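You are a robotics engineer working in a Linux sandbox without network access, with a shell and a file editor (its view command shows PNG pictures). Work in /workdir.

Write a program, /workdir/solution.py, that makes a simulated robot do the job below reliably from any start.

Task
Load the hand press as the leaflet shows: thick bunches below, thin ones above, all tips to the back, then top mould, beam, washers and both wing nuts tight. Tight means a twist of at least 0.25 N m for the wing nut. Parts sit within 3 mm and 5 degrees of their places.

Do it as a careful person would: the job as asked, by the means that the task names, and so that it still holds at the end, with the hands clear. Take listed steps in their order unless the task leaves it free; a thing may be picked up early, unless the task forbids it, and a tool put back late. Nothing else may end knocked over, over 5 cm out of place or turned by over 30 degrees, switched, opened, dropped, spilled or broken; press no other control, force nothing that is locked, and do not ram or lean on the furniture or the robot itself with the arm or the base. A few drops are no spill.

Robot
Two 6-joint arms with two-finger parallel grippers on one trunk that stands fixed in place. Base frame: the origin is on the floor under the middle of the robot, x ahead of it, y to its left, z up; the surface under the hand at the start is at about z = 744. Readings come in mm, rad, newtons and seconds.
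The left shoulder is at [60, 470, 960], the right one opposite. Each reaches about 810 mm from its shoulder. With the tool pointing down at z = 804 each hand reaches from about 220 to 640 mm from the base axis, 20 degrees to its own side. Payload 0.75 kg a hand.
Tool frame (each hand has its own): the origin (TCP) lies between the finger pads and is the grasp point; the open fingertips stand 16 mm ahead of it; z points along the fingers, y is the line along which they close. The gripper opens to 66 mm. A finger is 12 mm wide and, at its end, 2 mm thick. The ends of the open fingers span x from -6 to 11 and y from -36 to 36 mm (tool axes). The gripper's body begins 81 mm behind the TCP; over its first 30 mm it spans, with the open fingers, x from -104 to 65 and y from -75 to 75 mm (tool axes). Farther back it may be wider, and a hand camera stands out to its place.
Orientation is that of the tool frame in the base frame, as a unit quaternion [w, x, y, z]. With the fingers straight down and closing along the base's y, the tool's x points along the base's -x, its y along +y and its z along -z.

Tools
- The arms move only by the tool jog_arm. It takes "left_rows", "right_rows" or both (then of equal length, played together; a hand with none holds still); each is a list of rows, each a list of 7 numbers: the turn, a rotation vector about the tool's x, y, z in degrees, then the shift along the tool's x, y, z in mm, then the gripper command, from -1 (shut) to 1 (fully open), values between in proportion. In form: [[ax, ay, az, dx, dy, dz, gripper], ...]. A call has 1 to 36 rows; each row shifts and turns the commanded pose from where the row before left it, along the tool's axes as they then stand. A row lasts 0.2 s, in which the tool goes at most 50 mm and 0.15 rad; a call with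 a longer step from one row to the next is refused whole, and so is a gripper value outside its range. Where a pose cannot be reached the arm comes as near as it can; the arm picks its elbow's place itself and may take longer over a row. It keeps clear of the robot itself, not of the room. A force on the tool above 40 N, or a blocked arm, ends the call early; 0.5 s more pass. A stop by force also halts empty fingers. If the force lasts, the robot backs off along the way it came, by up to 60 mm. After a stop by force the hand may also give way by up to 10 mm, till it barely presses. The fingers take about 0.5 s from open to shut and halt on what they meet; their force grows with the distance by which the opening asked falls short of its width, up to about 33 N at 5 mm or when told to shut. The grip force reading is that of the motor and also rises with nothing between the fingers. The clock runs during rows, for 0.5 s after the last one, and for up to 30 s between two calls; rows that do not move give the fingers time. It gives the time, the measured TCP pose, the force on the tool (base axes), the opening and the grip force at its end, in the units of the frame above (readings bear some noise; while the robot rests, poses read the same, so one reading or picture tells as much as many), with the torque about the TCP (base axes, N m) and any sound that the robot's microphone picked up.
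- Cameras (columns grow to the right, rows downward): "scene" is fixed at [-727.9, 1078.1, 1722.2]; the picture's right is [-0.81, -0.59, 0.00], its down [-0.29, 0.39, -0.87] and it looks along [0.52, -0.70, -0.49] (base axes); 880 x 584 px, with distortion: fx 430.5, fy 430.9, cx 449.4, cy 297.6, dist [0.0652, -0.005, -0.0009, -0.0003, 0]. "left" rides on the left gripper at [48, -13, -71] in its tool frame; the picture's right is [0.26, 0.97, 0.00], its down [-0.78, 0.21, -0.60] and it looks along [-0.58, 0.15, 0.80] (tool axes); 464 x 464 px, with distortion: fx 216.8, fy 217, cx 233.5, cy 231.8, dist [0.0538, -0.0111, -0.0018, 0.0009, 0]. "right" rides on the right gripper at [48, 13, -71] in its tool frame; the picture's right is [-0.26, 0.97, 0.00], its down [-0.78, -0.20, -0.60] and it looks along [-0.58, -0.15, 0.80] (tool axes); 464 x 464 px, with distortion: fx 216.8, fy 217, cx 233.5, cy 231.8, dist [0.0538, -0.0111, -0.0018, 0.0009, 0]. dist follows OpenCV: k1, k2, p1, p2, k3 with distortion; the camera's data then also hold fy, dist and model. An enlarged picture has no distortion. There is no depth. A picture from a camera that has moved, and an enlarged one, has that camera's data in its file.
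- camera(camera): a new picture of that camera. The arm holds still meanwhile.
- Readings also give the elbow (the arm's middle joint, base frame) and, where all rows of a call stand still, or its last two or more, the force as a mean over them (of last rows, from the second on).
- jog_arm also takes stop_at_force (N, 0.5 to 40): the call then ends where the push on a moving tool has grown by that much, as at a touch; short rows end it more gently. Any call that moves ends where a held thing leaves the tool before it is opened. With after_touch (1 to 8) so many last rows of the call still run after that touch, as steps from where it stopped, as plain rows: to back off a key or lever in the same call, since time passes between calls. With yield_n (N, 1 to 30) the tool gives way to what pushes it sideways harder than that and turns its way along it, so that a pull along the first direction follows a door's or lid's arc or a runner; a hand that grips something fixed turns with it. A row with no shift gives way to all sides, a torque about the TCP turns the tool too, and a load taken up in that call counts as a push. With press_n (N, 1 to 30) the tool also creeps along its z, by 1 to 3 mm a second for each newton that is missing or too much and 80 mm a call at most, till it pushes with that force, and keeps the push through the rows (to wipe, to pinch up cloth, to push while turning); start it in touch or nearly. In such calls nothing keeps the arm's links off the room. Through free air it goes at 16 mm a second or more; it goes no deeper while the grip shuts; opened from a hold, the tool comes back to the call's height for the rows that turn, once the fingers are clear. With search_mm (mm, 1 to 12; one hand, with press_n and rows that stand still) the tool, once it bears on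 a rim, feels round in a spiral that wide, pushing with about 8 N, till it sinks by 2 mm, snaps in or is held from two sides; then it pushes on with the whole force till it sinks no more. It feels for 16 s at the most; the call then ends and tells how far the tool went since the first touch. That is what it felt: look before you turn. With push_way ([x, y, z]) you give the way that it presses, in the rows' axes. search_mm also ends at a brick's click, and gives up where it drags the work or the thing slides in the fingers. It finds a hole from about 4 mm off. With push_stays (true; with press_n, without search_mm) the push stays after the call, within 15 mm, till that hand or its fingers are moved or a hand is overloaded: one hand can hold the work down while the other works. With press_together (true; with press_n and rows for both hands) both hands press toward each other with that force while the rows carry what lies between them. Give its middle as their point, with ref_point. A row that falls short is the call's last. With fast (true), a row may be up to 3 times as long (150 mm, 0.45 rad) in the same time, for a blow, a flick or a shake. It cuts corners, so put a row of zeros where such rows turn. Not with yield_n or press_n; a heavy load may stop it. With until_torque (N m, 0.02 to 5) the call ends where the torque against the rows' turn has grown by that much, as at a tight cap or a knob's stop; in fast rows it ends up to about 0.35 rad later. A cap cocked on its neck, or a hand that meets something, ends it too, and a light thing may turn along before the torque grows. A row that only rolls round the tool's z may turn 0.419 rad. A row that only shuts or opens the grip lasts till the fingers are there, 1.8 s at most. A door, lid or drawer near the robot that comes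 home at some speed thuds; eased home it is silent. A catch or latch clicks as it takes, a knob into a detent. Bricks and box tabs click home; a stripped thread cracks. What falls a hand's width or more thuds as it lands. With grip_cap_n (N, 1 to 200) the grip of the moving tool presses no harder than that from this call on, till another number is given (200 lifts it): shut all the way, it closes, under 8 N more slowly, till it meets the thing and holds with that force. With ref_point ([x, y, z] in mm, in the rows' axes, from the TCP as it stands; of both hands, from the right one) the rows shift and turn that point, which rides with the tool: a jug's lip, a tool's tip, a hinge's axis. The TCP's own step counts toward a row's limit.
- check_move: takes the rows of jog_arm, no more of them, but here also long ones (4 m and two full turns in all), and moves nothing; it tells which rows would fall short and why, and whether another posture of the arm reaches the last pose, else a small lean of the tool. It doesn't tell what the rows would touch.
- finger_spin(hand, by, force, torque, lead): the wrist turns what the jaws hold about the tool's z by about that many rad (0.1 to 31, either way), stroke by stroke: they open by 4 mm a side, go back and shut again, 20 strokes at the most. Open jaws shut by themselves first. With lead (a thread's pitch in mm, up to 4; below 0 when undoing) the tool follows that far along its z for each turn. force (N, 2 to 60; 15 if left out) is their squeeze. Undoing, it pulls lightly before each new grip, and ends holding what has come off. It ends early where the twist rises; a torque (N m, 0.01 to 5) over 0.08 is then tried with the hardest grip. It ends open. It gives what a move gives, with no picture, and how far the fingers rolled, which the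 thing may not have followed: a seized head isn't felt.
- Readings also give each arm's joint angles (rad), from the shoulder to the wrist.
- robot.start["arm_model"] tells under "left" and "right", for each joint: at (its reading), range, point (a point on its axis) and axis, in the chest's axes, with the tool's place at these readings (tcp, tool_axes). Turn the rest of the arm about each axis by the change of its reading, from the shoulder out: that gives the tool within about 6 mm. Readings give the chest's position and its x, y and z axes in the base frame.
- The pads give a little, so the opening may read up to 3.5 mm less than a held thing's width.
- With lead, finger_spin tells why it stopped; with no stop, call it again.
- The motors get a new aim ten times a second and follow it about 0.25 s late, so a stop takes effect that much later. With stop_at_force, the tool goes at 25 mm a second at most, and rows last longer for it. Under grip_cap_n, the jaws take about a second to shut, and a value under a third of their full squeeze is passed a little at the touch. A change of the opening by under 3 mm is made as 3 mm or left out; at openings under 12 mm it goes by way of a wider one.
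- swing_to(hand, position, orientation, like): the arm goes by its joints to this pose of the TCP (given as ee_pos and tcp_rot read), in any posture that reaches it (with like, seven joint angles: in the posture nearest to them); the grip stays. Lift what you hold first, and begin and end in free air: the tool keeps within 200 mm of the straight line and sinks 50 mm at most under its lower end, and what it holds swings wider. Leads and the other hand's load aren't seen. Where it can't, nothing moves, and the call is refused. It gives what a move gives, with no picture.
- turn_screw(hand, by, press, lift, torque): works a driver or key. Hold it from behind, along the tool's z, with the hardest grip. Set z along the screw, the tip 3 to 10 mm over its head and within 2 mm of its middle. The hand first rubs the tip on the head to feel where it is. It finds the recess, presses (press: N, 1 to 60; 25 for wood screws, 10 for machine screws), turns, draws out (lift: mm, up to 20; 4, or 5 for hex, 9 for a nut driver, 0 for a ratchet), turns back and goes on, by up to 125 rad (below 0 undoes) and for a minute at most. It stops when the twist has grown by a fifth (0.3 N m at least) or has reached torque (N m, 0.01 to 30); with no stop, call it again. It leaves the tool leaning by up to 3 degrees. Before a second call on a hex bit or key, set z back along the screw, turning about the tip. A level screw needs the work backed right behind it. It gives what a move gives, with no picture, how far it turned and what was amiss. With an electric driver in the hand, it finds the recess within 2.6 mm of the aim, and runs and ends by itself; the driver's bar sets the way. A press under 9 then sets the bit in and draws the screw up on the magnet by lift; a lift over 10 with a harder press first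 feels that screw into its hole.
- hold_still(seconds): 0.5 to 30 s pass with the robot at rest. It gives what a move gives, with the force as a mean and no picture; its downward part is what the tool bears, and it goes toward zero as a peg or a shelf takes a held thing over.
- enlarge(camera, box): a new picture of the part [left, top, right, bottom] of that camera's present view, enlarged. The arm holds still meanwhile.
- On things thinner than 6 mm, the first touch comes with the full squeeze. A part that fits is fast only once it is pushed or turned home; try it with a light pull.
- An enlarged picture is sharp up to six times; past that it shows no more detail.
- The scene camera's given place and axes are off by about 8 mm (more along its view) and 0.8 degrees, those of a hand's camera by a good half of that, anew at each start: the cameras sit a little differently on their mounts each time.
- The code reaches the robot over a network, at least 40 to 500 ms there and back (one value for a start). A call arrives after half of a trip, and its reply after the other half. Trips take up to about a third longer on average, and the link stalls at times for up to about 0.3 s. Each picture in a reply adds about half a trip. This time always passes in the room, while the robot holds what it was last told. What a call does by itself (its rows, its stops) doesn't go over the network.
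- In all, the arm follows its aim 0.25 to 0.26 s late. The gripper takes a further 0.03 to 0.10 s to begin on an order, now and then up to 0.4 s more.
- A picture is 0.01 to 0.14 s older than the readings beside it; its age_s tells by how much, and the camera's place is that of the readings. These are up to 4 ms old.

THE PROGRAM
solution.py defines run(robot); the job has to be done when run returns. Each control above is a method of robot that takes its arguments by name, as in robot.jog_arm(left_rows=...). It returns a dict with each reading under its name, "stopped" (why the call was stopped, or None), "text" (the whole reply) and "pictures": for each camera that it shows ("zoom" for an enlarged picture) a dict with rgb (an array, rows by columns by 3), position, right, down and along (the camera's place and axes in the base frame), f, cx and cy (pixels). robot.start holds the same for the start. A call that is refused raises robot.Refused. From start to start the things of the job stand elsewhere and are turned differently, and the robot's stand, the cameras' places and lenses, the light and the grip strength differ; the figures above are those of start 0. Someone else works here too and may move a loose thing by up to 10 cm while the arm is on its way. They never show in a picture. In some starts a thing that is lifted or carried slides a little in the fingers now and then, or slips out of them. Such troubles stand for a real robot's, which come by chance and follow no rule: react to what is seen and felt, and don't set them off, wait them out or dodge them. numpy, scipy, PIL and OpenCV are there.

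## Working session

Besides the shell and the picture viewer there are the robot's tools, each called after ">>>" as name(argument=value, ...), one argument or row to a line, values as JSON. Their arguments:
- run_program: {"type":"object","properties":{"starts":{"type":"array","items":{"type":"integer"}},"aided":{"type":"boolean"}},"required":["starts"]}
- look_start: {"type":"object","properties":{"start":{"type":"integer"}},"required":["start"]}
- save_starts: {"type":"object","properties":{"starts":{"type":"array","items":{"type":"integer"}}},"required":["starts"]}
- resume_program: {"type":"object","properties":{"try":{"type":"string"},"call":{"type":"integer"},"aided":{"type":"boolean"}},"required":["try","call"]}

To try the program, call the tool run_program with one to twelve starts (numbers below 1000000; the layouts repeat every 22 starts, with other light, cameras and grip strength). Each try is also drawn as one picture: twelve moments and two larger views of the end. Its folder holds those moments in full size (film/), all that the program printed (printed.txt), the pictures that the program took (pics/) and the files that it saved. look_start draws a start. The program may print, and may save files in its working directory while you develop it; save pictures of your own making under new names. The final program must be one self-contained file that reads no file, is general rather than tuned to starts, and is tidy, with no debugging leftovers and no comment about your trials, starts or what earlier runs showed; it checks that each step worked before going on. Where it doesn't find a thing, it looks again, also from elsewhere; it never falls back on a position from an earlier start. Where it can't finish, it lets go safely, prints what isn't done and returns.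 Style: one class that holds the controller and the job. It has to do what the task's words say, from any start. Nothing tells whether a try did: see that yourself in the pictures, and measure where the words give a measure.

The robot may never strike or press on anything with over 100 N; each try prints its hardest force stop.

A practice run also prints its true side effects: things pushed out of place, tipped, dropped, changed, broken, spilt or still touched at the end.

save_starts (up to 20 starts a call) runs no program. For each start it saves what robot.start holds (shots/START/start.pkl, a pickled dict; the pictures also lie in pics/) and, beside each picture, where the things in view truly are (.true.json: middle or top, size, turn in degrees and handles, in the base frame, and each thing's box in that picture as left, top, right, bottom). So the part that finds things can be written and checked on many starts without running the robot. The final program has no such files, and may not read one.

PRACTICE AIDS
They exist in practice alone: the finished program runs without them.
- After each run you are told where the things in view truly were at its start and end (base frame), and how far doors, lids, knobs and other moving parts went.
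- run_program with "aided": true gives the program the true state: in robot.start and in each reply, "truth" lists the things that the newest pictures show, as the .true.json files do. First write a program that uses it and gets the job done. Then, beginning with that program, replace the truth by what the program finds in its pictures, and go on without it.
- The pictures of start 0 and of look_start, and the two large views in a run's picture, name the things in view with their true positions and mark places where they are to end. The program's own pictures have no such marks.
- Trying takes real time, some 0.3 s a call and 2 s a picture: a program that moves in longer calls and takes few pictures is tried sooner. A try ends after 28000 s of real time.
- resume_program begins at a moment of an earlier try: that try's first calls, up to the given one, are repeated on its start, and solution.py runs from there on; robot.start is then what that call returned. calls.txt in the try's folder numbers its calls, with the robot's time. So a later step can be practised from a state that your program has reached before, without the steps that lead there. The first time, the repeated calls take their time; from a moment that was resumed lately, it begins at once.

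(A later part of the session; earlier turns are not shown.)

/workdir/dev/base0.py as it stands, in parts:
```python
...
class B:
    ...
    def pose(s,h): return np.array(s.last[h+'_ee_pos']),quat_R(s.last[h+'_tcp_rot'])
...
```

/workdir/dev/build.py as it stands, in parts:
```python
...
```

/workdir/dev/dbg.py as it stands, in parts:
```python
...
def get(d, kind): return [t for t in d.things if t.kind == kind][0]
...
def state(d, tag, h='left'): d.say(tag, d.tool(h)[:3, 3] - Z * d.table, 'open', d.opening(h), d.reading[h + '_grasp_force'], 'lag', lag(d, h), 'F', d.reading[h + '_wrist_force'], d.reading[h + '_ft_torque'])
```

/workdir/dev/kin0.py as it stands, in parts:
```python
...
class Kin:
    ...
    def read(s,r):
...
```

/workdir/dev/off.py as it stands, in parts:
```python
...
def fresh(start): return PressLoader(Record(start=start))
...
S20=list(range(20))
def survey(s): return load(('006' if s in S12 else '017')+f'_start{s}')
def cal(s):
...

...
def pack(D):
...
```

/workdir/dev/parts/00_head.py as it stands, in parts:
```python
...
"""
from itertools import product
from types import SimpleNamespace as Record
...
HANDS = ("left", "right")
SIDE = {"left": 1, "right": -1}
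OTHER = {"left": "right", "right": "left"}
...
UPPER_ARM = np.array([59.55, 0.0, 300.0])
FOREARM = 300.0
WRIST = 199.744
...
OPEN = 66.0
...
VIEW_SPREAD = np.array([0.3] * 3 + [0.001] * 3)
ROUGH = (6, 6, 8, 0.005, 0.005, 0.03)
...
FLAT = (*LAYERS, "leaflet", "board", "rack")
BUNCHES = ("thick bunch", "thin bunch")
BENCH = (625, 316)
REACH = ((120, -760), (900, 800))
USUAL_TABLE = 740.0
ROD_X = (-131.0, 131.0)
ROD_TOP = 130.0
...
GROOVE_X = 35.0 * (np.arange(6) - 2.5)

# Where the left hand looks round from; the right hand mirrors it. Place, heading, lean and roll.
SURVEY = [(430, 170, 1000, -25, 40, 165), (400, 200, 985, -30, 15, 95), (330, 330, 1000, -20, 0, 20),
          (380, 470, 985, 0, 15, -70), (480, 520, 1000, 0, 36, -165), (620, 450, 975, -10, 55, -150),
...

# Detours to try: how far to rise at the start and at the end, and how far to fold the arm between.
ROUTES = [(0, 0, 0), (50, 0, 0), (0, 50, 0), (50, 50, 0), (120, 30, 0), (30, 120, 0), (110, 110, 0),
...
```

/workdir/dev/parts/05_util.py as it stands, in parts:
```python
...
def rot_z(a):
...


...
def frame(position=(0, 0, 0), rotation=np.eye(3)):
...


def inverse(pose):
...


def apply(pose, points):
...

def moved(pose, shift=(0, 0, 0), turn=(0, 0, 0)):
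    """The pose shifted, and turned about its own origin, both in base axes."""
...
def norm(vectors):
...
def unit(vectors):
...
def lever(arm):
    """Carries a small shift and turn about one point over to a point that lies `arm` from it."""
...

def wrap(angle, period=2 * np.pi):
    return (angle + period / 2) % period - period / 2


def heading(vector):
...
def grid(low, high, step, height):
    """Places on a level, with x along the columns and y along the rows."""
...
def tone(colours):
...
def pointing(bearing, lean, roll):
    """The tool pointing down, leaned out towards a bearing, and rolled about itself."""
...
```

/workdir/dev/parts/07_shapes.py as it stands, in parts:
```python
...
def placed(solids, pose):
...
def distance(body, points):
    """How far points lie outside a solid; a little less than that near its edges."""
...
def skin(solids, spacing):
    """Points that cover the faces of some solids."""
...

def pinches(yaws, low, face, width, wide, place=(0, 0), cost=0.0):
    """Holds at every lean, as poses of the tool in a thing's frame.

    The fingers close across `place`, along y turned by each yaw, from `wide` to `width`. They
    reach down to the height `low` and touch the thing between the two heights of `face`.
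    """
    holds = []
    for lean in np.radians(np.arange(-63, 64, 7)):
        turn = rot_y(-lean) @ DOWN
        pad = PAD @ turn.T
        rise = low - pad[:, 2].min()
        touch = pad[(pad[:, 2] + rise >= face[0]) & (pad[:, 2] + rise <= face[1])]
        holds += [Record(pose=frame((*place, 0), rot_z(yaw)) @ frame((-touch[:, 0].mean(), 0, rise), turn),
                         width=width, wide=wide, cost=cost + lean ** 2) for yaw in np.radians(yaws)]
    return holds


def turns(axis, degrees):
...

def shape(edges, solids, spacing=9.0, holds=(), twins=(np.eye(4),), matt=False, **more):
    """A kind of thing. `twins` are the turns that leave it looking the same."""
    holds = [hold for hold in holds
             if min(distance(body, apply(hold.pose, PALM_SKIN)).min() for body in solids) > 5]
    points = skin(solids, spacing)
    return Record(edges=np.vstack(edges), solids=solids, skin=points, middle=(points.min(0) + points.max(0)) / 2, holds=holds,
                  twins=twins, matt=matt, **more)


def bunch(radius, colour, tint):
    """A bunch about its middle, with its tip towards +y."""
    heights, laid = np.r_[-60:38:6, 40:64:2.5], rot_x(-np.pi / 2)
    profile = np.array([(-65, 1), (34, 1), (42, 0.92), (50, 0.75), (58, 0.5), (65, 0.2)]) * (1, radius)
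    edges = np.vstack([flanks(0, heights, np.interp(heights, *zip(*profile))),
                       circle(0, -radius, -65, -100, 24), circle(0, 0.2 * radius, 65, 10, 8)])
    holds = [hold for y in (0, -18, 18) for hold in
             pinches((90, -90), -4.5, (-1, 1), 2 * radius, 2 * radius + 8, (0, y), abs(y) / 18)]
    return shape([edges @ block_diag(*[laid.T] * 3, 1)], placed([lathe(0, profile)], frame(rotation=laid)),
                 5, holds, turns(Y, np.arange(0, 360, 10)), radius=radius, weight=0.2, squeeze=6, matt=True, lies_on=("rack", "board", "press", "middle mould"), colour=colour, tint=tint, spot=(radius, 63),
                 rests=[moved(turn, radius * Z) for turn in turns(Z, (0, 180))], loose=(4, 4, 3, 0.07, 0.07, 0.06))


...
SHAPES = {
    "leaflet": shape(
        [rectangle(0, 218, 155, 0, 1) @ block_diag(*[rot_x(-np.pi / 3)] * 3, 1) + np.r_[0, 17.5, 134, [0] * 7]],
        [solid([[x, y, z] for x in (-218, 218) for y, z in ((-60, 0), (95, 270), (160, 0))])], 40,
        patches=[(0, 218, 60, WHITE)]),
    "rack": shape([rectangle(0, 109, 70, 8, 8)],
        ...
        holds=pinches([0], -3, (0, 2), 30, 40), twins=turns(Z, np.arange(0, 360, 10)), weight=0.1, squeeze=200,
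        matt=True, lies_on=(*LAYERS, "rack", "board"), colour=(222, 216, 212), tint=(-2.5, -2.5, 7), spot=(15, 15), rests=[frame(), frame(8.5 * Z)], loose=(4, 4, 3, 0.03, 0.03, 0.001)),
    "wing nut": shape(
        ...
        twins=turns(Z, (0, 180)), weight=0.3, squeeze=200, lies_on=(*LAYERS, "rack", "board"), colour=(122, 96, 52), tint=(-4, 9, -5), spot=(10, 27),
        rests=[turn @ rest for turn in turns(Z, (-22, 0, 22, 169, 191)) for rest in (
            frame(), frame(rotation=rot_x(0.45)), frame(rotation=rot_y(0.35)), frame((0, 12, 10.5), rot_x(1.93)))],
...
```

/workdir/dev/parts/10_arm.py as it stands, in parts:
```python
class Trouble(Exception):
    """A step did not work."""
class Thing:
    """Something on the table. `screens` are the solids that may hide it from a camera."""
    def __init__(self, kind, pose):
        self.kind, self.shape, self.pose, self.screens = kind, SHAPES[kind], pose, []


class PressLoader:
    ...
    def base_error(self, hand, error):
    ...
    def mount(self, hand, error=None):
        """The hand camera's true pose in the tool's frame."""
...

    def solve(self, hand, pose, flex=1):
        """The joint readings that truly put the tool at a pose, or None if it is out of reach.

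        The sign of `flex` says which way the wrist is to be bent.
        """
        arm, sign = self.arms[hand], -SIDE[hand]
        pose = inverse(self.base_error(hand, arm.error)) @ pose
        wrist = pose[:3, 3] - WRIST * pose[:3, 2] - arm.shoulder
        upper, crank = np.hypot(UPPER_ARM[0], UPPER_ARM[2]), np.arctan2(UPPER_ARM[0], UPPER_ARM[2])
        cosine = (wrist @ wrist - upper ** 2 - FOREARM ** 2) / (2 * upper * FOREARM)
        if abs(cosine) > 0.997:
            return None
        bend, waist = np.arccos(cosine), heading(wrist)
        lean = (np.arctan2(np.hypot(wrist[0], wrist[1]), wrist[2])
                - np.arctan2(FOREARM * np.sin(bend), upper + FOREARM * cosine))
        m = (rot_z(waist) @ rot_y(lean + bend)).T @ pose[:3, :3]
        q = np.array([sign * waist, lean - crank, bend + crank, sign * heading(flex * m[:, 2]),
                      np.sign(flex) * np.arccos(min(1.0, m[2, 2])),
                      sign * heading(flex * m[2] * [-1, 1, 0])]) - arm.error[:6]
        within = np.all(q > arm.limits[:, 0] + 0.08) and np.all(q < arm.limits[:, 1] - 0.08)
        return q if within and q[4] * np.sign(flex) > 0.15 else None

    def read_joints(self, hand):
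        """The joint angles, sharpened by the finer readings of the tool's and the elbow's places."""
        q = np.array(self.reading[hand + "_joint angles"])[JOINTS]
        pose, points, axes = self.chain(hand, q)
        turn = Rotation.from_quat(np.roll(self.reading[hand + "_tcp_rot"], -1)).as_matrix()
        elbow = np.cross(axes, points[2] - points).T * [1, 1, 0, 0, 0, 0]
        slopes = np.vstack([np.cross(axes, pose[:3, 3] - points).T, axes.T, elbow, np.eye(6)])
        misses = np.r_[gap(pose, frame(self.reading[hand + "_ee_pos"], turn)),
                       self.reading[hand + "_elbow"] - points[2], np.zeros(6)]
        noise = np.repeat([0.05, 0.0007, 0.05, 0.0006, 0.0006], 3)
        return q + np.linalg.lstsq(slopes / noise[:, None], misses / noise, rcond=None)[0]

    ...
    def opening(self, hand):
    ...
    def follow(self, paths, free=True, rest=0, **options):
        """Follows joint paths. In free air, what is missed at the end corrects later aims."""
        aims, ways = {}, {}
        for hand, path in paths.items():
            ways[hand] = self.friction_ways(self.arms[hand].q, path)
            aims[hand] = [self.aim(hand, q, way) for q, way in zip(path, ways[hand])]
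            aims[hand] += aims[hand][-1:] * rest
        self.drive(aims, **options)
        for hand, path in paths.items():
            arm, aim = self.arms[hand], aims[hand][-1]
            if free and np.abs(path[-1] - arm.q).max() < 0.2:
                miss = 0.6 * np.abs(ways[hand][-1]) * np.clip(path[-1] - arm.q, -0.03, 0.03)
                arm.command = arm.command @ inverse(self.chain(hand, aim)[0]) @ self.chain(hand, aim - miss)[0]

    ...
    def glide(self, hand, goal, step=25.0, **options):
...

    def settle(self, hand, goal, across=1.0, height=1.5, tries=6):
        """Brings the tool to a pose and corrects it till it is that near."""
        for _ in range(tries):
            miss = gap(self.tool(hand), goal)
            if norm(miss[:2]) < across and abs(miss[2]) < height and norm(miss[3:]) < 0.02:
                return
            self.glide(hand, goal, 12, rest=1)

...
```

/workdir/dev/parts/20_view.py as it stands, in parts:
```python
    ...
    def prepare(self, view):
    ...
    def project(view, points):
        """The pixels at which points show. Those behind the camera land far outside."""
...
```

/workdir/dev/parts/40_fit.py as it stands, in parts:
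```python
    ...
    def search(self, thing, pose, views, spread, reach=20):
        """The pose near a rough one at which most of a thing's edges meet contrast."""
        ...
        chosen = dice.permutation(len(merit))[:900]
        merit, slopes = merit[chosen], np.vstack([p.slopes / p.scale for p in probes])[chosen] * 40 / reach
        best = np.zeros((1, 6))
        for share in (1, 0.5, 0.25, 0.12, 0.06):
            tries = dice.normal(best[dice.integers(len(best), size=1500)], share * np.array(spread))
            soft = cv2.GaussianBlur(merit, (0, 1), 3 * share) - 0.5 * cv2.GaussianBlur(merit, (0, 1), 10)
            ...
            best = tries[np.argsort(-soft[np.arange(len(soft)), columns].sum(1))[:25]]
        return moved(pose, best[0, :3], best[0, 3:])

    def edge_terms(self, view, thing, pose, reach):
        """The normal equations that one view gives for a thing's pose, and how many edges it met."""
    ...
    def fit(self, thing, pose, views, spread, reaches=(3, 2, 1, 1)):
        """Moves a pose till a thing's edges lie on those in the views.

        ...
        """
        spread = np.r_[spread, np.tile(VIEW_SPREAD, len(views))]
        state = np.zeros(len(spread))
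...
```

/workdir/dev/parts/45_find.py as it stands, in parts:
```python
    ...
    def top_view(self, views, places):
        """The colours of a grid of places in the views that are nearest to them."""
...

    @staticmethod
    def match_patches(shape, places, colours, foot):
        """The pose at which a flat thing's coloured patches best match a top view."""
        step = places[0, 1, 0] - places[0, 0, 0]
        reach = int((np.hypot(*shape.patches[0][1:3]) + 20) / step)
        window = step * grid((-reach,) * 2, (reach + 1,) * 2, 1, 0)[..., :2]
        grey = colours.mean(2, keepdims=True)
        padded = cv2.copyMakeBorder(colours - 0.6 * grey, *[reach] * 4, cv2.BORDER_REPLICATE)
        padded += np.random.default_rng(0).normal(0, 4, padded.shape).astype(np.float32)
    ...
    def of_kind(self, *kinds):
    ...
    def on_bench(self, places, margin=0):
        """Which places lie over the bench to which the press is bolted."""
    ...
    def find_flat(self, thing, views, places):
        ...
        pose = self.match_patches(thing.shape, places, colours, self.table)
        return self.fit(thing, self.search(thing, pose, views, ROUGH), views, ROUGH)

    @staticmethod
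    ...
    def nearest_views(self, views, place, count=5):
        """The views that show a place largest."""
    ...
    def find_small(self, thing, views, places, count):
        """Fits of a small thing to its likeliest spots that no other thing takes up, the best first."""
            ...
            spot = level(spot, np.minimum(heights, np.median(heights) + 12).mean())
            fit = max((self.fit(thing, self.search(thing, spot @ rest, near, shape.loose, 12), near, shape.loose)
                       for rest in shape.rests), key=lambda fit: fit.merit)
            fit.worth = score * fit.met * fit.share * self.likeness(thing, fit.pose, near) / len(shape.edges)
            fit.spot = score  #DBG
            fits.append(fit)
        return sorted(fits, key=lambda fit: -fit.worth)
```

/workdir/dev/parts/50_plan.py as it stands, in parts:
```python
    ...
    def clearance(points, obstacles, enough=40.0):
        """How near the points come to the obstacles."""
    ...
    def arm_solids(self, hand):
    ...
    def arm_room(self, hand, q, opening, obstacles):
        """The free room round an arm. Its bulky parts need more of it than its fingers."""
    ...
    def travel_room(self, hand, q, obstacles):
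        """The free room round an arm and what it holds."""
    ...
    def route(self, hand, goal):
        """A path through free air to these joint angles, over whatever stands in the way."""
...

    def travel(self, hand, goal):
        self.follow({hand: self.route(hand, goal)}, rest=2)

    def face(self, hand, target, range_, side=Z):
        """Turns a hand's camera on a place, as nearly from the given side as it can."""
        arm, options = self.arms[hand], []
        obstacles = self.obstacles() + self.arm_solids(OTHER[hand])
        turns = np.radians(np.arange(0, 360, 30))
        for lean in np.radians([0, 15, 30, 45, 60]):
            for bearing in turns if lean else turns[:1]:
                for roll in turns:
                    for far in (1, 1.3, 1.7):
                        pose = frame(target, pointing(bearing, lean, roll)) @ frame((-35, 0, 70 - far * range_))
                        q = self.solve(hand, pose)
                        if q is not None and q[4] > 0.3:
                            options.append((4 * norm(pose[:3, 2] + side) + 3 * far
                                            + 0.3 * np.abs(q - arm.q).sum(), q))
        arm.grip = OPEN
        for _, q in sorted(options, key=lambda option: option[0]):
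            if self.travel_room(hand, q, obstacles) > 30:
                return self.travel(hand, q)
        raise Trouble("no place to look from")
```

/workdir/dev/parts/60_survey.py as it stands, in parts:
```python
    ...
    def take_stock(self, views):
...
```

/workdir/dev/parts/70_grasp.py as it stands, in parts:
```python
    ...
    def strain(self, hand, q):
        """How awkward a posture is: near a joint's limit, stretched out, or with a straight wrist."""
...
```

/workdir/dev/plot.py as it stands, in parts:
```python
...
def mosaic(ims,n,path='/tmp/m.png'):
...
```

View /tmp/m.png

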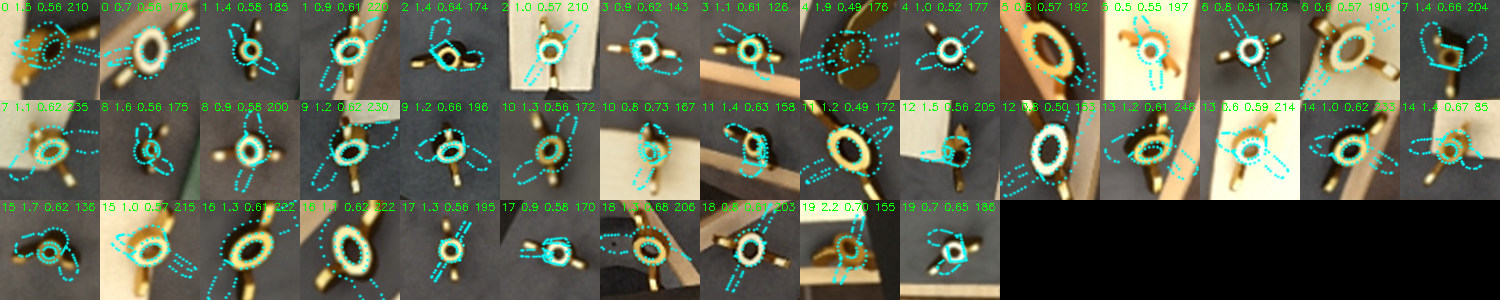

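```bash
cd /workdir/dev && sed -i 's/turns(Z, (-22, 0, 22, 169, 191))/turns(Z, (68, 90, 112, -79, -101))/; s/tint=(-2.5, -2.5, 7)/tint=(-3, -3, 7)/' parts/07_shapes.py && python3 c14.py && cat > c17.py <<'E'
from off import *
ims=[]
for s in S20:
    d,V,L=cal(s); o=[]
    th=d.middle
    f=[d.fit(th,th.pose@t,d.nearest_views(V,th.pose[:3,3]),(1,1,1,.003,.003,.01),(1,1)).share for t in turns(Z,(0,180))]; o.append(f[0]-f[1])
    th=d.press
    f=[d.fit(th,th.pose@t,d.nearest_views(V,th.pose[:3,3]),(1,1,1,.003,.003,.01),(1,1)).share for t in turns(Z,(0,180))]; o.append(f[0]-f[1])
    th=d.top; r=[]
    for t in turns(Z,(0,180)):
        P=apply(th.pose@t,grid((24,-72),(62,-40),1,18)); 
        C=tone(d.top_view(V,P)).mean(2); r.append(C[20:].mean()-C[7:16].mean())
    print(s,np.array(o+r),end=' | ')
    for th,z in ((d.middle,26),(d.top,18)): ims.append(d.top_view(V,apply(th.pose,grid((-115,-80),(115,80),1.3,z))).clip(0,255).astype(np.uint8)[::-1,:,::-1])
mosaic(ims,10,'/tmp/n.png')
E
python3 c17.py
```

```text
 13 thick bunch 18.967853384187606 179.85645845749858

 thin bunch 120 [[0.62, 0.74, 0.0], [0.82, 0.66, 3.0], [1.25, 0.84, 3.0], [1.34, 0.91, 4.0]] [[0.54, 0.6, 6.0], [0.59, 0.81, 3.0], [0.61, 0.49, 16.0], [0.66, 0.44, 16.0]]
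 thick bunch 120 [[0.73, 0.83, 2.0], [0.78, 0.94, 14.0], [0.81, 0.9, 11.0], [0.82, 0.64, 14.0]] [[0.19, 0.33, 3.0], [0.19, 0.47, 9.0], [0.21, 0.42, 6.0], [0.27, 0.42, 9.0]]
 washer 40 [[1.14, 0.56, 13.0], [1.24, 0.71, 13.0], [1.47, 0.95, 6.0], [1.67, 0.88, 19.0]] [[0.19, 0.58, 19.0], [0.2, 0.47, 13.0], [0.22, 0.55, 13.0], [0.27, 0.75, 14.0]]
 wing nut 40 [[0.63, 0.67, 0.0], [0.74, 0.59, 13.0], [0.8, 0.78, 10.0], [0.83, 0.73, 19.0]] [[0.3, 0.52, 1.0], [0.32, 0.49, 15.0], [0.33, 0.53, 6.0], [0.35, 0.52, 9.0]]0 [ 0.1   0.07 -0.02  0.12] | 1 [ 0.08  0.07 -0.03  0.14] | 2 [ 0.08  0.07  0.17 -0.03] | 3 [ 0.08  0.08 -0.01  0.15] | 4 [ 0.08  0.08  0.15 -0.02] | 5 [ 0.07  0.07 -0.02  0.1 ] | 6 [-0.08  0.08  0.13 -0.01] | 7 [-0.08  0.08  0.13 -0.02] | 8 [ 0.07  0.08 -0.03  0.14] | 9 [ 0.09  0.07  0.16 -0.01] | 10 [ 0.08  0.07 -0.03  0.12] | 11 [ 0.07  0.08  0.2  -0.03] | 12 [ 0.07  0.07  0.16 -0.02] | 13 [ 0.08  0.08  0.12 -0.01] | 14 [ 0.07  0.07 -0.03  0.14] | 15 [ 0.08  0.07  0.13 -0.01] | 16 [ 0.09  0.08 -0.02  0.15] | 17 [ 0.09  0.07 -0.03 -0.03] | 18 [ 0.08  0.07 -0.02  0.17] | 19 [ 0.09  0.08  0.15 -0.02] | 
```

View /tmp/m.png

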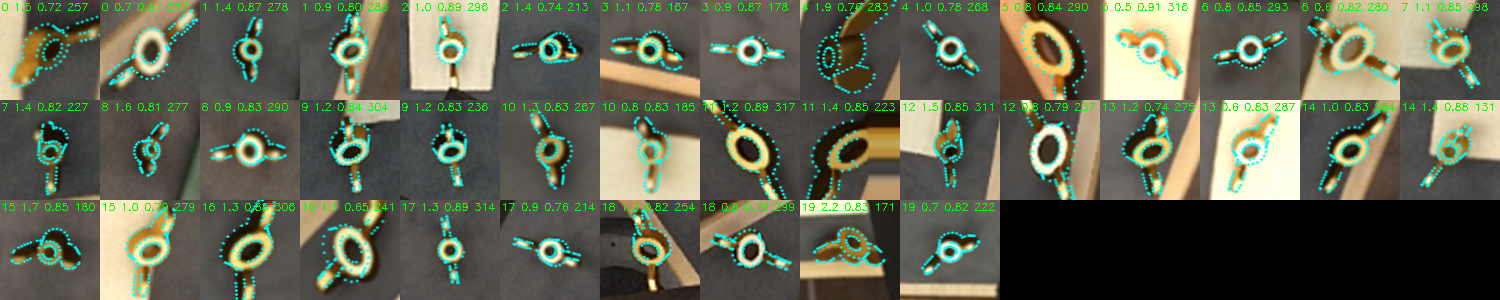

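View /tmp/n.png

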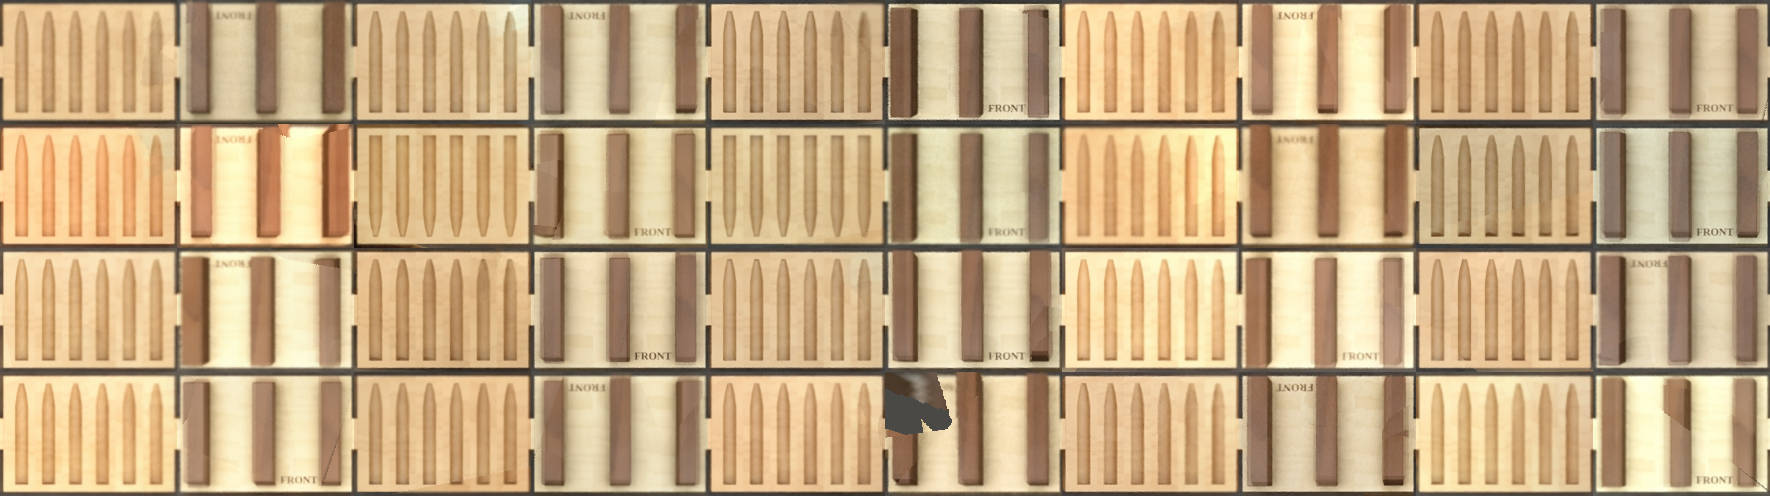

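```bash
cd /workdir/dev
python3 - <<'E'
p='parts/10_arm.py'; s=open(p).read()
a=s.index("    def solve("); b=s.index("    def read_joints")
s=s[:a]+'''    def solve_all(self, hand, poses, flex):
        """The joint readings that truly put the tool at each pose, or NaN where it is out of reach.

        The sign of `flex` says which way the wrist is to be bent.
        """
        arm, sign, flex = self.arms[hand], -SIDE[hand], np.sign(flex)
        poses = inverse(self.base_error(hand, arm.error)) @ poses
        wrist = poses[:, :3, 3] - WRIST * poses[:, :3, 2] - arm.shoulder
        upper, crank = norm(UPPER_ARM), np.arctan2(UPPER_ARM[0], UPPER_ARM[2])
        cosine = np.clip((norm(wrist) ** 2 - upper ** 2 - FOREARM ** 2) / (2 * upper * FOREARM), -1, 1)
        bend, waist = np.arccos(cosine), heading(wrist.T)
        lean = (np.arctan2(norm(wrist[:, :2]), wrist[:, 2])
                - np.arctan2(FOREARM * np.sin(bend), upper + FOREARM * cosine))
        m = Rotation.from_euler("zy", -np.c_[waist, lean + bend]).as_matrix() @ poses[:, :3, :3]
        q = np.c_[sign * waist, lean - crank, bend + crank, sign * heading(flex * m[:, :, 2].T),
                  flex * np.arccos(np.clip(m[:, 2, 2], -1, 1)),
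                  sign * np.arctan2(flex * m[:, 2, 1], -flex * m[:, 2, 0])] - arm.error[:6]
        within = np.all((q > arm.limits[:, 0] + 0.08) & (q < arm.limits[:, 1] - 0.08), 1)
        q[~within | (np.abs(cosine) > 0.997) | (flex * q[:, 4] < 0.15)] = np.nan
        return q

    def solve(self, hand, pose, flex=1):
        q = self.solve_all(hand, pose[None], flex)[0]
        return None if np.isnan(q[0]) else q

'''+s[b:]
s=s.replace('''        aims, ways = {}, {}
        for hand, path in paths.items():
            ways[hand] =''','''        aims, ways = {}, {}
        for hand, path in paths.items():
            path = self.eased(self.arms[hand].q, path) if len(paths) == 1 else path
            ways[hand] =''')
s=s.replace('''    @staticmethod
    def friction_ways''','''    @staticmethod
    def eased(start, path):
        """A path slowed where the arm is stretched out, since its friction then reads as a large force."""
        return [q for a, b in zip([start, *path], path) for q in np.linspace(
            a, b, 2 + int(abs(b[2] - a[2]) / (0.05 if min(a[2], b[2]) < 0.95 else 0.25)))[1:]]

    @staticmethod
    def friction_ways''')
s=s.replace('''        self.kind, self.shape, self.pose, self.screens = kind, SHAPES[kind], pose, []
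''','''        self.kind, self.shape, self.pose = kind, SHAPES[kind], pose
        self.screens, self.done = [], False

    @property
    def middle(self):
        return apply(self.pose, self.shape.middle)
''')
s=s.replace('''    def settle(self, hand, goal, across=1.0, height=1.5, tries=6):''','''    def settle(self, hand, goal, across=1.0, height=1.5, tries=5, **options):''').replace("self.glide(hand, goal, 12, rest=1)","self.glide(hand, goal, 12, rest=1, **options)")
open(p,'w').write(s)

p='parts/05_util.py'; s=open(p).read()
s=s.replace('''def wrap(''','''def leeway(spread, pose=np.eye(4)):
    """The likely shifts and turns of something, given along a pose's axes, as columns in base axes."""
    return block_diag(pose[:3, :3], pose[:3, :3]) * spread


def wrap(''')
open(p,'w').write(s)

p='parts/40_fit.py'; s=open(p).read()
s=s.replace("for p in probes])[chosen] * 40 / reach","for p in probes])[chosen] @ spread * 40 / reach").replace("share * np.array(spread))","share)").replace("return moved(pose, best[0, :3], best[0, 3:])","return moved(pose, *np.split(spread @ best[0], 2))")
a=s.index("        spread = np.r_[spread, np.tile")
s=s[:a]+'''        state = np.zeros(6 + 6 * len(views))
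        for reach in reaches:
            stiff, pull, met, shown = np.eye(len(state)), -state, 0, 0
            for k, view in enumerate(views):
                link = spread @ np.eye(6, len(state))
                link[:, 6 * k + 6:6 * k + 12] = lever(pose[:3, 3] - view.pose[:3, 3]) * VIEW_SPREAD
                terms = self.edge_terms(view, thing, moved(pose, *np.split(link @ state, 2)), reach)
                stiff, pull = stiff + link.T @ terms.stiff @ link, pull + link.T @ terms.pull
                met, shown = met + terms.met, shown + terms.shown
            state += np.linalg.solve(stiff, pull)
        return Record(pose=moved(pose, *np.split(spread @ state[:6], 2)), share=met / max(shown, 1), met=met,
                      merit=met - 2 * (shown - met), doubt=spread @ np.linalg.inv(stiff)[:6, :6] @ spread.T)

    def best_fit(self, thing, poses, views, spread, reach=12):
        """The best fit at or near any of some rough poses."""
        return max((self.fit(thing, start, views, spread) for pose in poses
                    for start in (pose, self.search(thing, pose, views, spread, reach))), key=lambda fit: fit.merit)
'''
open(p,'w').write(s)

p='parts/45_find.py'; s=open(p).read()
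s=s.replace("        return self.fit(thing, self.search(thing, pose, views, ROUGH), views, ROUGH)\n","        return self.best_fit(thing, [pose], views, leeway(ROUGH), 20)\n")
s=s.replace('''            fit = max((self.fit(thing, self.search(thing, spot @ rest, near, shape.loose, 12), near, shape.loose)
                       for rest in shape.rests), key=lambda fit: fit.merit)
''','''            fit = self.best_fit(thing, spot @ shape.rests, near, leeway(shape.loose, spot))
''').replace("            fit.spot = score  #DBG\n","")
open(p,'w').write(s)

p='parts/50_plan.py'; s=open(p).read()
a=s.index("    def travel(")
s=s[:a]+'''    def travel(self, hand, goal):
        """Takes an arm through free air to these joint angles, going on after a stop by friction."""
        for attempt in range(4):
            path = self.route(hand, goal)
            try:
                return self.follow({hand: path}, rest=1)
            except Trouble as trouble:
                if attempt == 3 or not self.still_holds(hand):
                    raise trouble

    def still_holds(self, hand):
        arm = self.arms[hand]
        return not arm.held or self.opening(hand) > 0.6 * arm.width

    def park(self, hand):
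        """Takes an arm out of the other one's way."""
        if np.abs(self.arms[hand].q - PARKED)[:5].max() > 0.1:
            self.travel(hand, np.r_[PARKED[:5], np.clip(self.arms[hand].q[5], -1.5, 1.5)])

    def face(self, hand, target, range_, side=Z, near=None):
        """Turns a hand's camera on a place, as nearly from the given side as it can."""
        arm, obstacles = self.arms[hand], self.obstacles() + self.arm_solids(OTHER[hand])
        fars = np.array([1, 1.25, 1.6, 2.1])
        poses = np.vstack([frame(target) @ LOOKS @ frame((-35, 0, 70 - far * range_)) for far in fars])
        q = self.solve_all(hand, poses, 1)
        cost = (5 * norm(unit((poses @ self.mount(hand))[:, :3, 3] - target) - unit(side))
                + 3 * np.repeat(fars, len(LOOKS)) + 0.3 * self.strain(hand, q)
                + 0.3 * np.abs(q - (arm.q if near is None else near)).sum(1))
        arm.grip = OPEN
        for k in np.argsort(cost)[:np.isfinite(cost).sum()]:
            if self.travel_room(hand, q[k], obstacles) > 30:
                return self.travel(hand, q[k])
        raise Trouble("no place to look from")
'''
open(p,'w').write(s)
p='parts/05_util.py'; s=open(p).read()
s+='''

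LOOKS = np.array([frame(rotation=pointing(*np.radians([bearing, lean, roll]))) for lean in range(0, 61, 15)
                  for bearing in range(0, 360 if lean else 1, 30) for roll in range(0, 360, 30)])
'''
open(p,'w').write(s)
E
python3 - <<'E'
import sys; sys.path.insert(0,'/workdir/dev')
from off import *
d,V,L=cal(0)
print(d.solve('left',frame((330,440,1010),pointing(0,0,0))), d.arms['left'].limits.T)
v=V[5]; T=v.pose@inverse(d.mount(v.hand)); im=v.rgb[...,::-1].copy(); im[v.free==0]//=2; print(v.hand)
for x in (-35,-70,-100,-130):
  for z in (80,130,200): cv2.putText(im,f'.{x},{z}',tuple(d.project(v,apply(T,(x,0,z))).astype(int)),0,.35,(0,255,255))
cv2.imwrite('/tmp/m.png',im)
E
```

```text
[ 0.08 -0.28  2.04  0.07  1.35  0.12] [[-3.05 -1.82  0.03 -3.05 -1.83 -3.05]
 [ 3.05  1.22  3.11  3.05  2.2   3.05]]
right
```

View /tmp/m.png

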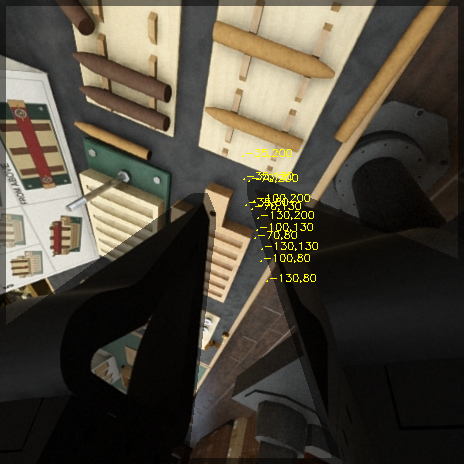

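```bash
cd /workdir/dev && python3 - <<'E'
from off import *
ims=[]
for s in (0,7):
  d,V,L=cal(s); print([round(v.opening) for v in V])
for v in V[4:6]:
  T=v.pose@inverse(d.mount(v.hand)); im=v.rgb[...,::-1].copy(); im[v.free==0]//=2
  for x in (35,-35,-100,-170):
    for y in (-70,0,70): cv2.putText(im,f'.{x},{y}',tuple(d.project(v,apply(T,(x,y,130))).astype(int)),0,.35,(0,255,255))
  ims.append(im)
mosaic(ims,2)
E
```

```text
[66, 66, 66, 66, 24, 24, 66, 66, 44, 44, 66, 66, 66, 66, 66, 66, 66, 66, 66, 66, 66, 66]
[66, 66, 66, 66, 66, 66, 66, 66, 66, 66, 66, 66, 66, 66, 66, 66, 66, 66, 66, 66, 66, 66]
```

View /tmp/m.png

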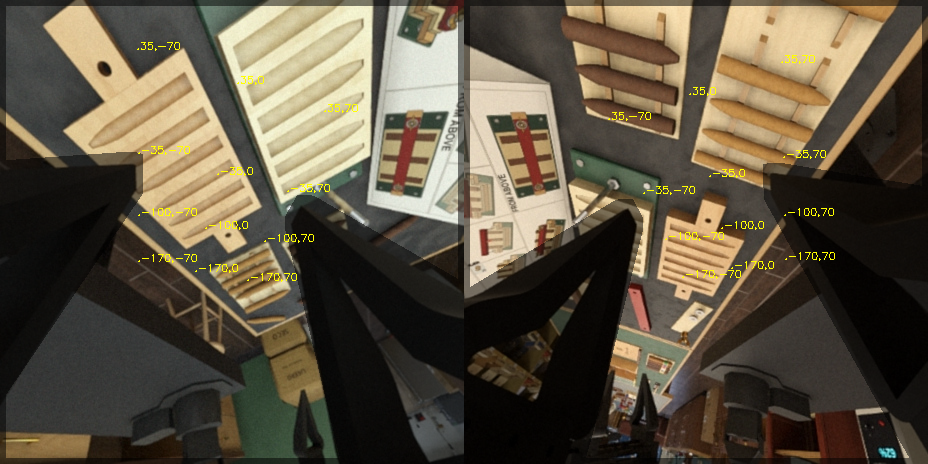

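```bash
cd /workdir/dev && python3 - <<'E'
p='parts/50_plan.py'; s=open(p).read()
s=s.replace("frame((-35, 0, 70 - far * range_)) for far in fars","frame((0.24 * far - 48, 0, 71 - far)) for far in range_ * fars")
open(p,'w').write(s)
p='parts/00_head.py'; s=open(p).read()
s=s.replace("# Detours","PARKED = np.array([-0.1, -0.3, 2.0, 0, 1.3, 0])\n\n# Detours")
s=s.replace('BUNCHES = ("thick bunch", "thin bunch")','BUNCHES = ("thick bunch", "thin bunch")\nSMALL = {"thin bunch": 6, "thick bunch": 6, "washer": 2, "wing nut": 2}\nHOVER = 36.0\nREGRASP = 14.0')
open(p,'w').write(s)
p='parts/07_shapes.py'; s=open(p).read()
s=s.replace("twins=twins, matt=matt","twins=np.array(twins), drop=drop, matt=matt").replace("matt=False, **more","drop=0, matt=False, **more").replace("squeeze=6,","squeeze=5, drop=10,")
open(p,'w').write(s)
E
cat > parts/70_grasp.py <<'E'

    # ------------------------------------------------------------------ planning grasps

    def strain(self, hand, q):
        """How awkward postures are: near a joint's limit, stretched out, or with a straight wrist."""
        low, high = self.arms[hand].limits.T
        margins = np.c_[q - low - 0.08, high - q - 0.08, q[:, 2] - 0.3, np.abs(q[:, 4]) - 0.15]
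        return np.nan_to_num(np.sum(12 * np.exp(-margins / 0.07), 1), nan=np.inf)

    def station(self, shape, pose, rise=HOVER, drop=0, cost=0.0):
        """A pose of a thing, with the cost of coming down on it by each hand, hold, twin and wrist bend."""
        tools = pose @ shape.twins @ np.array([hold.pose for hold in shape.holds])[:, None]
        upright = (tools[..., 2, 2] < -0.3) & (np.abs(tools[..., 2, 1]) < 0.55)
        costs, tools = np.full((2, *upright.shape, 2), np.inf), tools[upright]
        for (h, hand), (f, flex) in product(enumerate(HANDS), enumerate((1, -1))) if len(tools) else ():
            q, over = (self.solve_all(hand, frame(up * Z) @ tools, flex) for up in (0, rise))
            costs[h, ..., f][upright] = np.where(np.abs(over - q).max(1) < 1.2, 20 * tools[:, 2, 1] ** 2
                                                 + np.maximum(self.strain(hand, q), self.strain(hand, over)), np.inf)
        costs += cost + np.array([hold.cost for hold in shape.holds])[:, None, None]
        return Record(pose=pose, rise=rise, drop=drop, costs=costs.reshape(2 * len(shape.holds), -1), ways={})

    def check_way(self, shape, station, grip, option, obstacles):
        """Adds to the cost of one way down to a station what its lack of room comes to."""
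        hand, hold = HANDS[grip // len(shape.holds)], shape.holds[grip % len(shape.holds)]
        pose, flex = station.pose @ shape.twins[option // 2], (1, -1)[option % 2]
        over, extra = self.solve(hand, moved(pose @ hold.pose, station.rise * Z), flex), np.inf
        for drop in range(0, station.drop + 1, 2):
            q = self.solve(hand, moved(pose @ hold.pose, drop * Z), flex)
            room = -np.inf if q is None else self.arm_room(hand, q, hold.wide, obstacles)
            if room > 0.5 or room < drop - station.drop - 2:
                break
        if room > hold.bite:
            room = min(room, *(self.arm_room(hand, k, hold.wide, obstacles) for k in ((q + over) / 2, over)))
        if room > hold.bite:
            extra = 6 / (room - hold.bite) + 0.3 * drop
        station.costs[grip, option] += extra
        station.ways[grip, option] = Record(hand=hand, hold=hold, pose=pose, over=over, drop=drop, rise=station.rise)

    def cheapest(self, thing, stations, limit):
        """The first pick and put of the cheapest chain of moves from the first station to the last."""
        obstacles, last = self.obstacles([thing]), len(stations) - 1
        least = np.array([station.costs.min(1) for station in stations])
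        while True:
            spent, legs = np.r_[0, np.full(last, np.inf)], [[] for _ in stations]
            for _ in range(3):
                holding = spent[:, None] + least
                arriving = holding.min(0) + least + REGRASP
                grips, origins = arriving.argmin(1), holding.argmin(0)
                legs = [legs[origins[grip]] + [(origins[grip], grip), (k, grip)]
                        if arriving[k, grip] < spent[k] else legs[k] for k, grip in enumerate(grips)]
                spent = np.minimum(spent, arriving.min(1))
            if spent[last] > limit:
                return None
            steps = [(k, grip, stations[k].costs[grip].argmin()) for k, grip in legs[last]]
            if all((grip, option) in stations[k].ways for k, grip, option in steps):
                pick, put = (stations[k].ways[grip, option] for k, grip, option in steps[:2])
                return Record(pick=pick, put=put, direct=len(steps) == 2, cost=spent[last])
            for k, grip, option in steps:
                if (grip, option) not in stations[k].ways:
                    self.check_way(thing.shape, stations[k], grip, option, obstacles)
                    least[k, grip] = stations[k].costs[grip].min()

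    def resting_places(self, thing):
        """Stations at which a thing can be laid down to be taken anew."""
        shape, obstacles = thing.shape, self.obstacles([thing])
        if thing.kind in BUNCHES and not self.middle.done:
            others = self.obstacles([thing, self.middle])
            poses = [self.middle.pose @ frame((x, 0, 31)) @ turn for x in GROOVE_X for turn in turns(Z, (0, 180))]
            return [self.station(shape, pose) for pose in poses if self.clearance(apply(pose, shape.skin), others) > 5]
        outline, stations = shape.skin[::1 + len(shape.skin) // 300], []
        places = grid(*REACH, 30, self.table - shape.skin[:, 2].min()).reshape(-1, 3)
        places = np.vstack([[*thing.pose[:2, 3], places[0, 2]], places[self.on_bench(places, 45)]])
        yaws = np.radians(np.arange(0, 1 if thing.kind == "washer" else 360, 30))
        for hub in (thing.pose[:3, 3], np.array([380, 0, self.table]), np.array([430, 330, self.table])):
            near = places[np.argsort(norm(places - hub))[:40]]
            for yaw in yaws:
                poses = (frame(place, rot_z(yaw) @ self.press.pose[:3, :3]) for place in near)
                free = (pose for pose in poses if self.clearance(apply(pose, outline), obstacles) > 14
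                        and self.on_bench(apply(pose, outline), 10).all())
                stations += [self.station(shape, pose) for pose in islice(free, 1)]
        return stations

    def plan(self, thing, goal, rise):
        """The next pick and put that bring a thing towards a goal, by way of resting places if need be."""
        ends = [self.station(thing.shape, thing.pose), self.station(thing.shape, goal, rise, thing.shape.drop)]
        move = (self.cheapest(thing, ends, 2.4 * REGRASP)
                or self.cheapest(thing, [ends[0], *self.resting_places(thing), ends[1]], 15 * REGRASP))
        if not move:
            raise Trouble(f"no hand can bring the {thing.kind} to its place")
        return move
E
python3 - <<'E'
p='/workdir/dev/parts/07_shapes.py'; s=open(p).read()
s=s.replace("place=(0, 0), cost=0.0):","place=(0, 0), cost=0.0, bite=-2.0):").replace("width=width, wide=wide, cost","width=width, wide=wide, bite=bite, cost")
open(p,'w').write(s)
p='/workdir/dev/parts/00_head.py'; s=open(p).read(); s=s.replace("import product","import islice, product"); open(p,'w').write(s)
p='/workdir/dev/parts/60_survey.py'; s=open(p).read()
s+='''        self.middle.pose = self.right_way_round(self.middle, self.middle.pose, views)
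        for kind, count in SMALL.items():
            self.stock_up(kind, count, views)

    def stock_up(self, kind, count, views):
        """Adds the likeliest small things of a kind till that many are known."""
        for fit in self.find_small(Thing(kind, None), views, grid(*REACH, 2, 0), count):
            thing = Thing(kind, fit.pose)
            if len(self.of_kind(kind)) < count and fit.worth > 0.15 and self.apart(thing, fit.pose):
                self.things.append(thing)

    def apart(self, thing, pose):
        """Whether a small thing at this pose is none of the others."""
        middle = apply(pose, thing.shape.middle)
        return all(distance(placed(other.shape.solids, other.pose)[0], middle) > 3
                   for other in self.of_kind(*SMALL) if other is not thing)

    def right_way_round(self, thing, pose, views):
        """A mould's pose, told from its half turn by the grooves' tips or by the word on its front."""
        def lettering(pose):
            shades = tone(self.top_view(views, apply(pose, grid((24, -65), (62, -40), 1, 18))))
            return shades[13:].mean() - shades[:9].mean()

        def tips(pose):
            return self.fit(thing, pose, self.nearest_views(views, pose[:3, 3]), leeway(ROUGH) / 5, (1, 1)).share

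        return max(pose @ turns(Z, (0, 180)), key=lettering if thing.kind == "top mould" else tips)
'''
open(p,'w').write(s)
E
cat > c1.py <<'E'
from off import *
from multiprocessing import Pool
cv2.setNumThreads(1)
def one(s):
    L=survey(s); d=fresh(L['start']); V=[d.prepare(v) for v in L['views']]; t=time.time()
    d.take_stock(V); d.top.pose=d.right_way_round(d.top,d.top.pose,V)
    print(s,len(d.things),'%.2f'%min(d.fit(th,th.pose,V,leeway(ROUGH),(1,)).share for th in d.things[:4]),'%.0fs'%(time.time()-t),end=' | ',flush=True)
    for v in V: del v.light
    pickle.dump((V,pack({k:v for k,v in vars(d).items() if k not in ('robot','reading')})),open(f'/tmp/cal{s}.pkl','wb'))
with Pool(2) as p: p.map(one,list(map(int,sys.argv[1:])) or S20,1)
E
time python3 c1.py
```

```text
1 24 0.93 41s | 0 24 0.92 42s | 3 24 0.93 38s | 2 24 0.93 40s | 4 24 0.95 42s | 5 24 0.94 42s | 6 24 0.92 42s | 7 24 0.93 46s | 8 24 0.92 42s | 9 24 0.94 42s | 10 24 0.93 41s | 11 24 0.93 40s | 12 24 0.93 39s | 13 24 0.89 43s | 14 24 0.94 41s | 15 24 0.92 42s | 16 24 0.93 43s | 17 24 0.92 41s | 18 24 0.92 38s | 19 24 0.92 38s | 
real	6m55.681s
user	13m31.497s
sys	0m7.012s
```

```bash
cd /workdir/dev && python3 - <<'E'
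p='parts/00_head.py'; s=open(p).read()
s=s.replace("\n# Where the left hand looks",'''
# The leaflet's steps: what goes in, at which places along the press, and at what height.
STEPS = [("thick bunch", GROOVE_X, 36), ("middle mould", [0], 36), ("thin bunch", GROOVE_X, 62),
         ("top mould", [0], 62), ("beam", [0], 96), ("washer", ROD_X, 116), ("wing nut", ROD_X, 128)]

# Where the left hand looks''')
open(p,'w').write(s)
E
cat > p1.py <<'E'
from off import *
from multiprocessing import Pool
cv2.setNumThreads(1)
def one(s):
    d,V,L=cal(s); out='%2d'%s; t0=time.time()
    for kind,xs,z in STEPS:
        out+=' |'
        for x,th in zip(xs,d.of_kind(kind)):
            goal=d.press.pose@frame((x,0,z)); o=''
            for _ in range(4):
                if KIND and kind not in KIND: break
                try: m=d.plan(th,goal,HOVER if kind in BUNCHES else max(20,ROD_TOP+10-z))
                except Trouble: o+='XXX'; break
                if not o: o='%d'%m.cost
                o+=m.pick.hand[0]; th.pose=m.put.pose
                if m.direct: break
            th.pose=goal; th.done=True; out+=' '+o if o else ''
    print(out,'%.0fs'%(time.time()-t0),flush=True)
KIND=os.environ.get('K')
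with Pool(2) as p: p.map(one,list(map(int,sys.argv[1:])) or S20,1)
E
time python3 p1.py
```

```text
 1 | 40rl 40rl 40rl 36r 40r 23r | 17l | 35rl 36rl 38rl 31r 25r 22r | 35ll | 28l | 17l 47l | 15l 30lr 44s
 0 | 43rl 40rl 41rl 40rl 54rl 48rl | 15l | XXX 35rl 35rl 35rl 36rl XXX | 30ll | 17l | 16l 25l | 16l 44lr 60s
 3 | 38rl 39rl 33r 24r 22r 31r | 18l | 35rl XXX 29r 23r 22r XXX | 34ll | 35lr | 20l 46l | 15l 30lr 41s
 2 | 39rl 38rl 39rl 40rl 43rl 67rll | 15l | XXX 35rl 34rl 35rl 37rl 32r | XXX | 19l | 17l 27l | 14l 33lr 65s
 4 | 38rl 38rl 38rl 32r 42rl 50rl | 15l | 51rl 35rl 35rl 29r 25r 23r | 16l | 16l | 16l 22l | XXX 26l 59s
 5 | 39rl 39rl 40rl 40rl 63rll 37r | 15l | 35rl 35rl 35rl 35rl 34l 30r | XXX | 29l | 18l 26l | 15l 18l 59s
 6 | 38rl 37rl 38rl 38rl 40rl XXX | 15l | XXX 34rl 35rl 33r 26r 23r | 14l | 15l | 16l 19l | 15l 17l 71s
 7 | 38rl 38rl 38rl 39rl 43r 45rl | 15l | 41rl 35rl 34rl 34rl 33r 29r | XXX | 16l | 16l 19l | 14l 19l 71s
 8 | 48rl 57rl 36r 27r 42rr 21r | XXX | 41rl 45rl 30r 25r 23r 20r | XXX | XXX | 26l XXX | 36ll 30lr 25s
 9 | 37rl 36r 26r 23r 21r XXX | 15l | 34rl 30r 25r 21r 19r 19r | 14l | 16l | 16l 19l | 15l 17l 37s
10 | 41rl 41rl 41rl 43rl 44rl 47rl | 15l | 33rl 34rl 34rl 35rl 34r 29r | XXX | 16l | 16l 20l | 15l 17l 68s
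11 | 39rl 38rl 38rl 41rl 44rl XXX | 15l | 34rl 33rl 34rl 26r 22r 21r | 16l | 16l | 16l 21l | 14l 30lr 61s
12 | 44rl 45rl 48rl 58rl 57rl 38r | 20l | 35rl 36rl 38rl 40rl 40r 32r | 20l | XXX | 23l XXX | 15l 34lr 35s
14 | XXX XXX XXX 19l XXX 30l | 14l | 35rl 34rl 34rl 26l 22l 23l | 15l | 15l | 16l 18l | 14l 15l 42s
13 | 38rl 38rl 39rl 40rl 39rl 30r | 14l | 34rl 34rl 34rl 33l 36rl 32r | XXX | 15l | 16l 18l | 15l 17l 74s
16 | 37r 28r 24r 23r 21r XXX | 17r | 33r 26r 21r 20r 19r 19r | 31lr | 17l | 16l 49l | 14l XXX 30s
15 | 39rl 39rl 41rl 43rl 47rl XXX | 14l | XXX 34rl 29l 31l 35rl 33r | 14l | 15l | 16l 18l | 14l 16l 62s
17 | 40rl 52rl 41rl 43rl 44rl XXX | 15l | 35rl 35rl 35rl 36rl 37rl 38r | 18l | 25l | 17l 32l | 14l 36lr 51s
18 | 43rl XXX 46rl 40r 30r 27r | 26l | 41rl 37rl 46rl 34r 31r 24r | 52ll | XXX | 19l XXX | 15l 30lr 35s
19 | 39rl 39rl 35r 29r 23r 22r | 18l | 35rl 35rl 30r 25r 22r 19r | 18l | 19l | 17l 44l | XXX 30lr 39s
real	8m52.175s
user	17m3.838s
sys	0m0.530s
```

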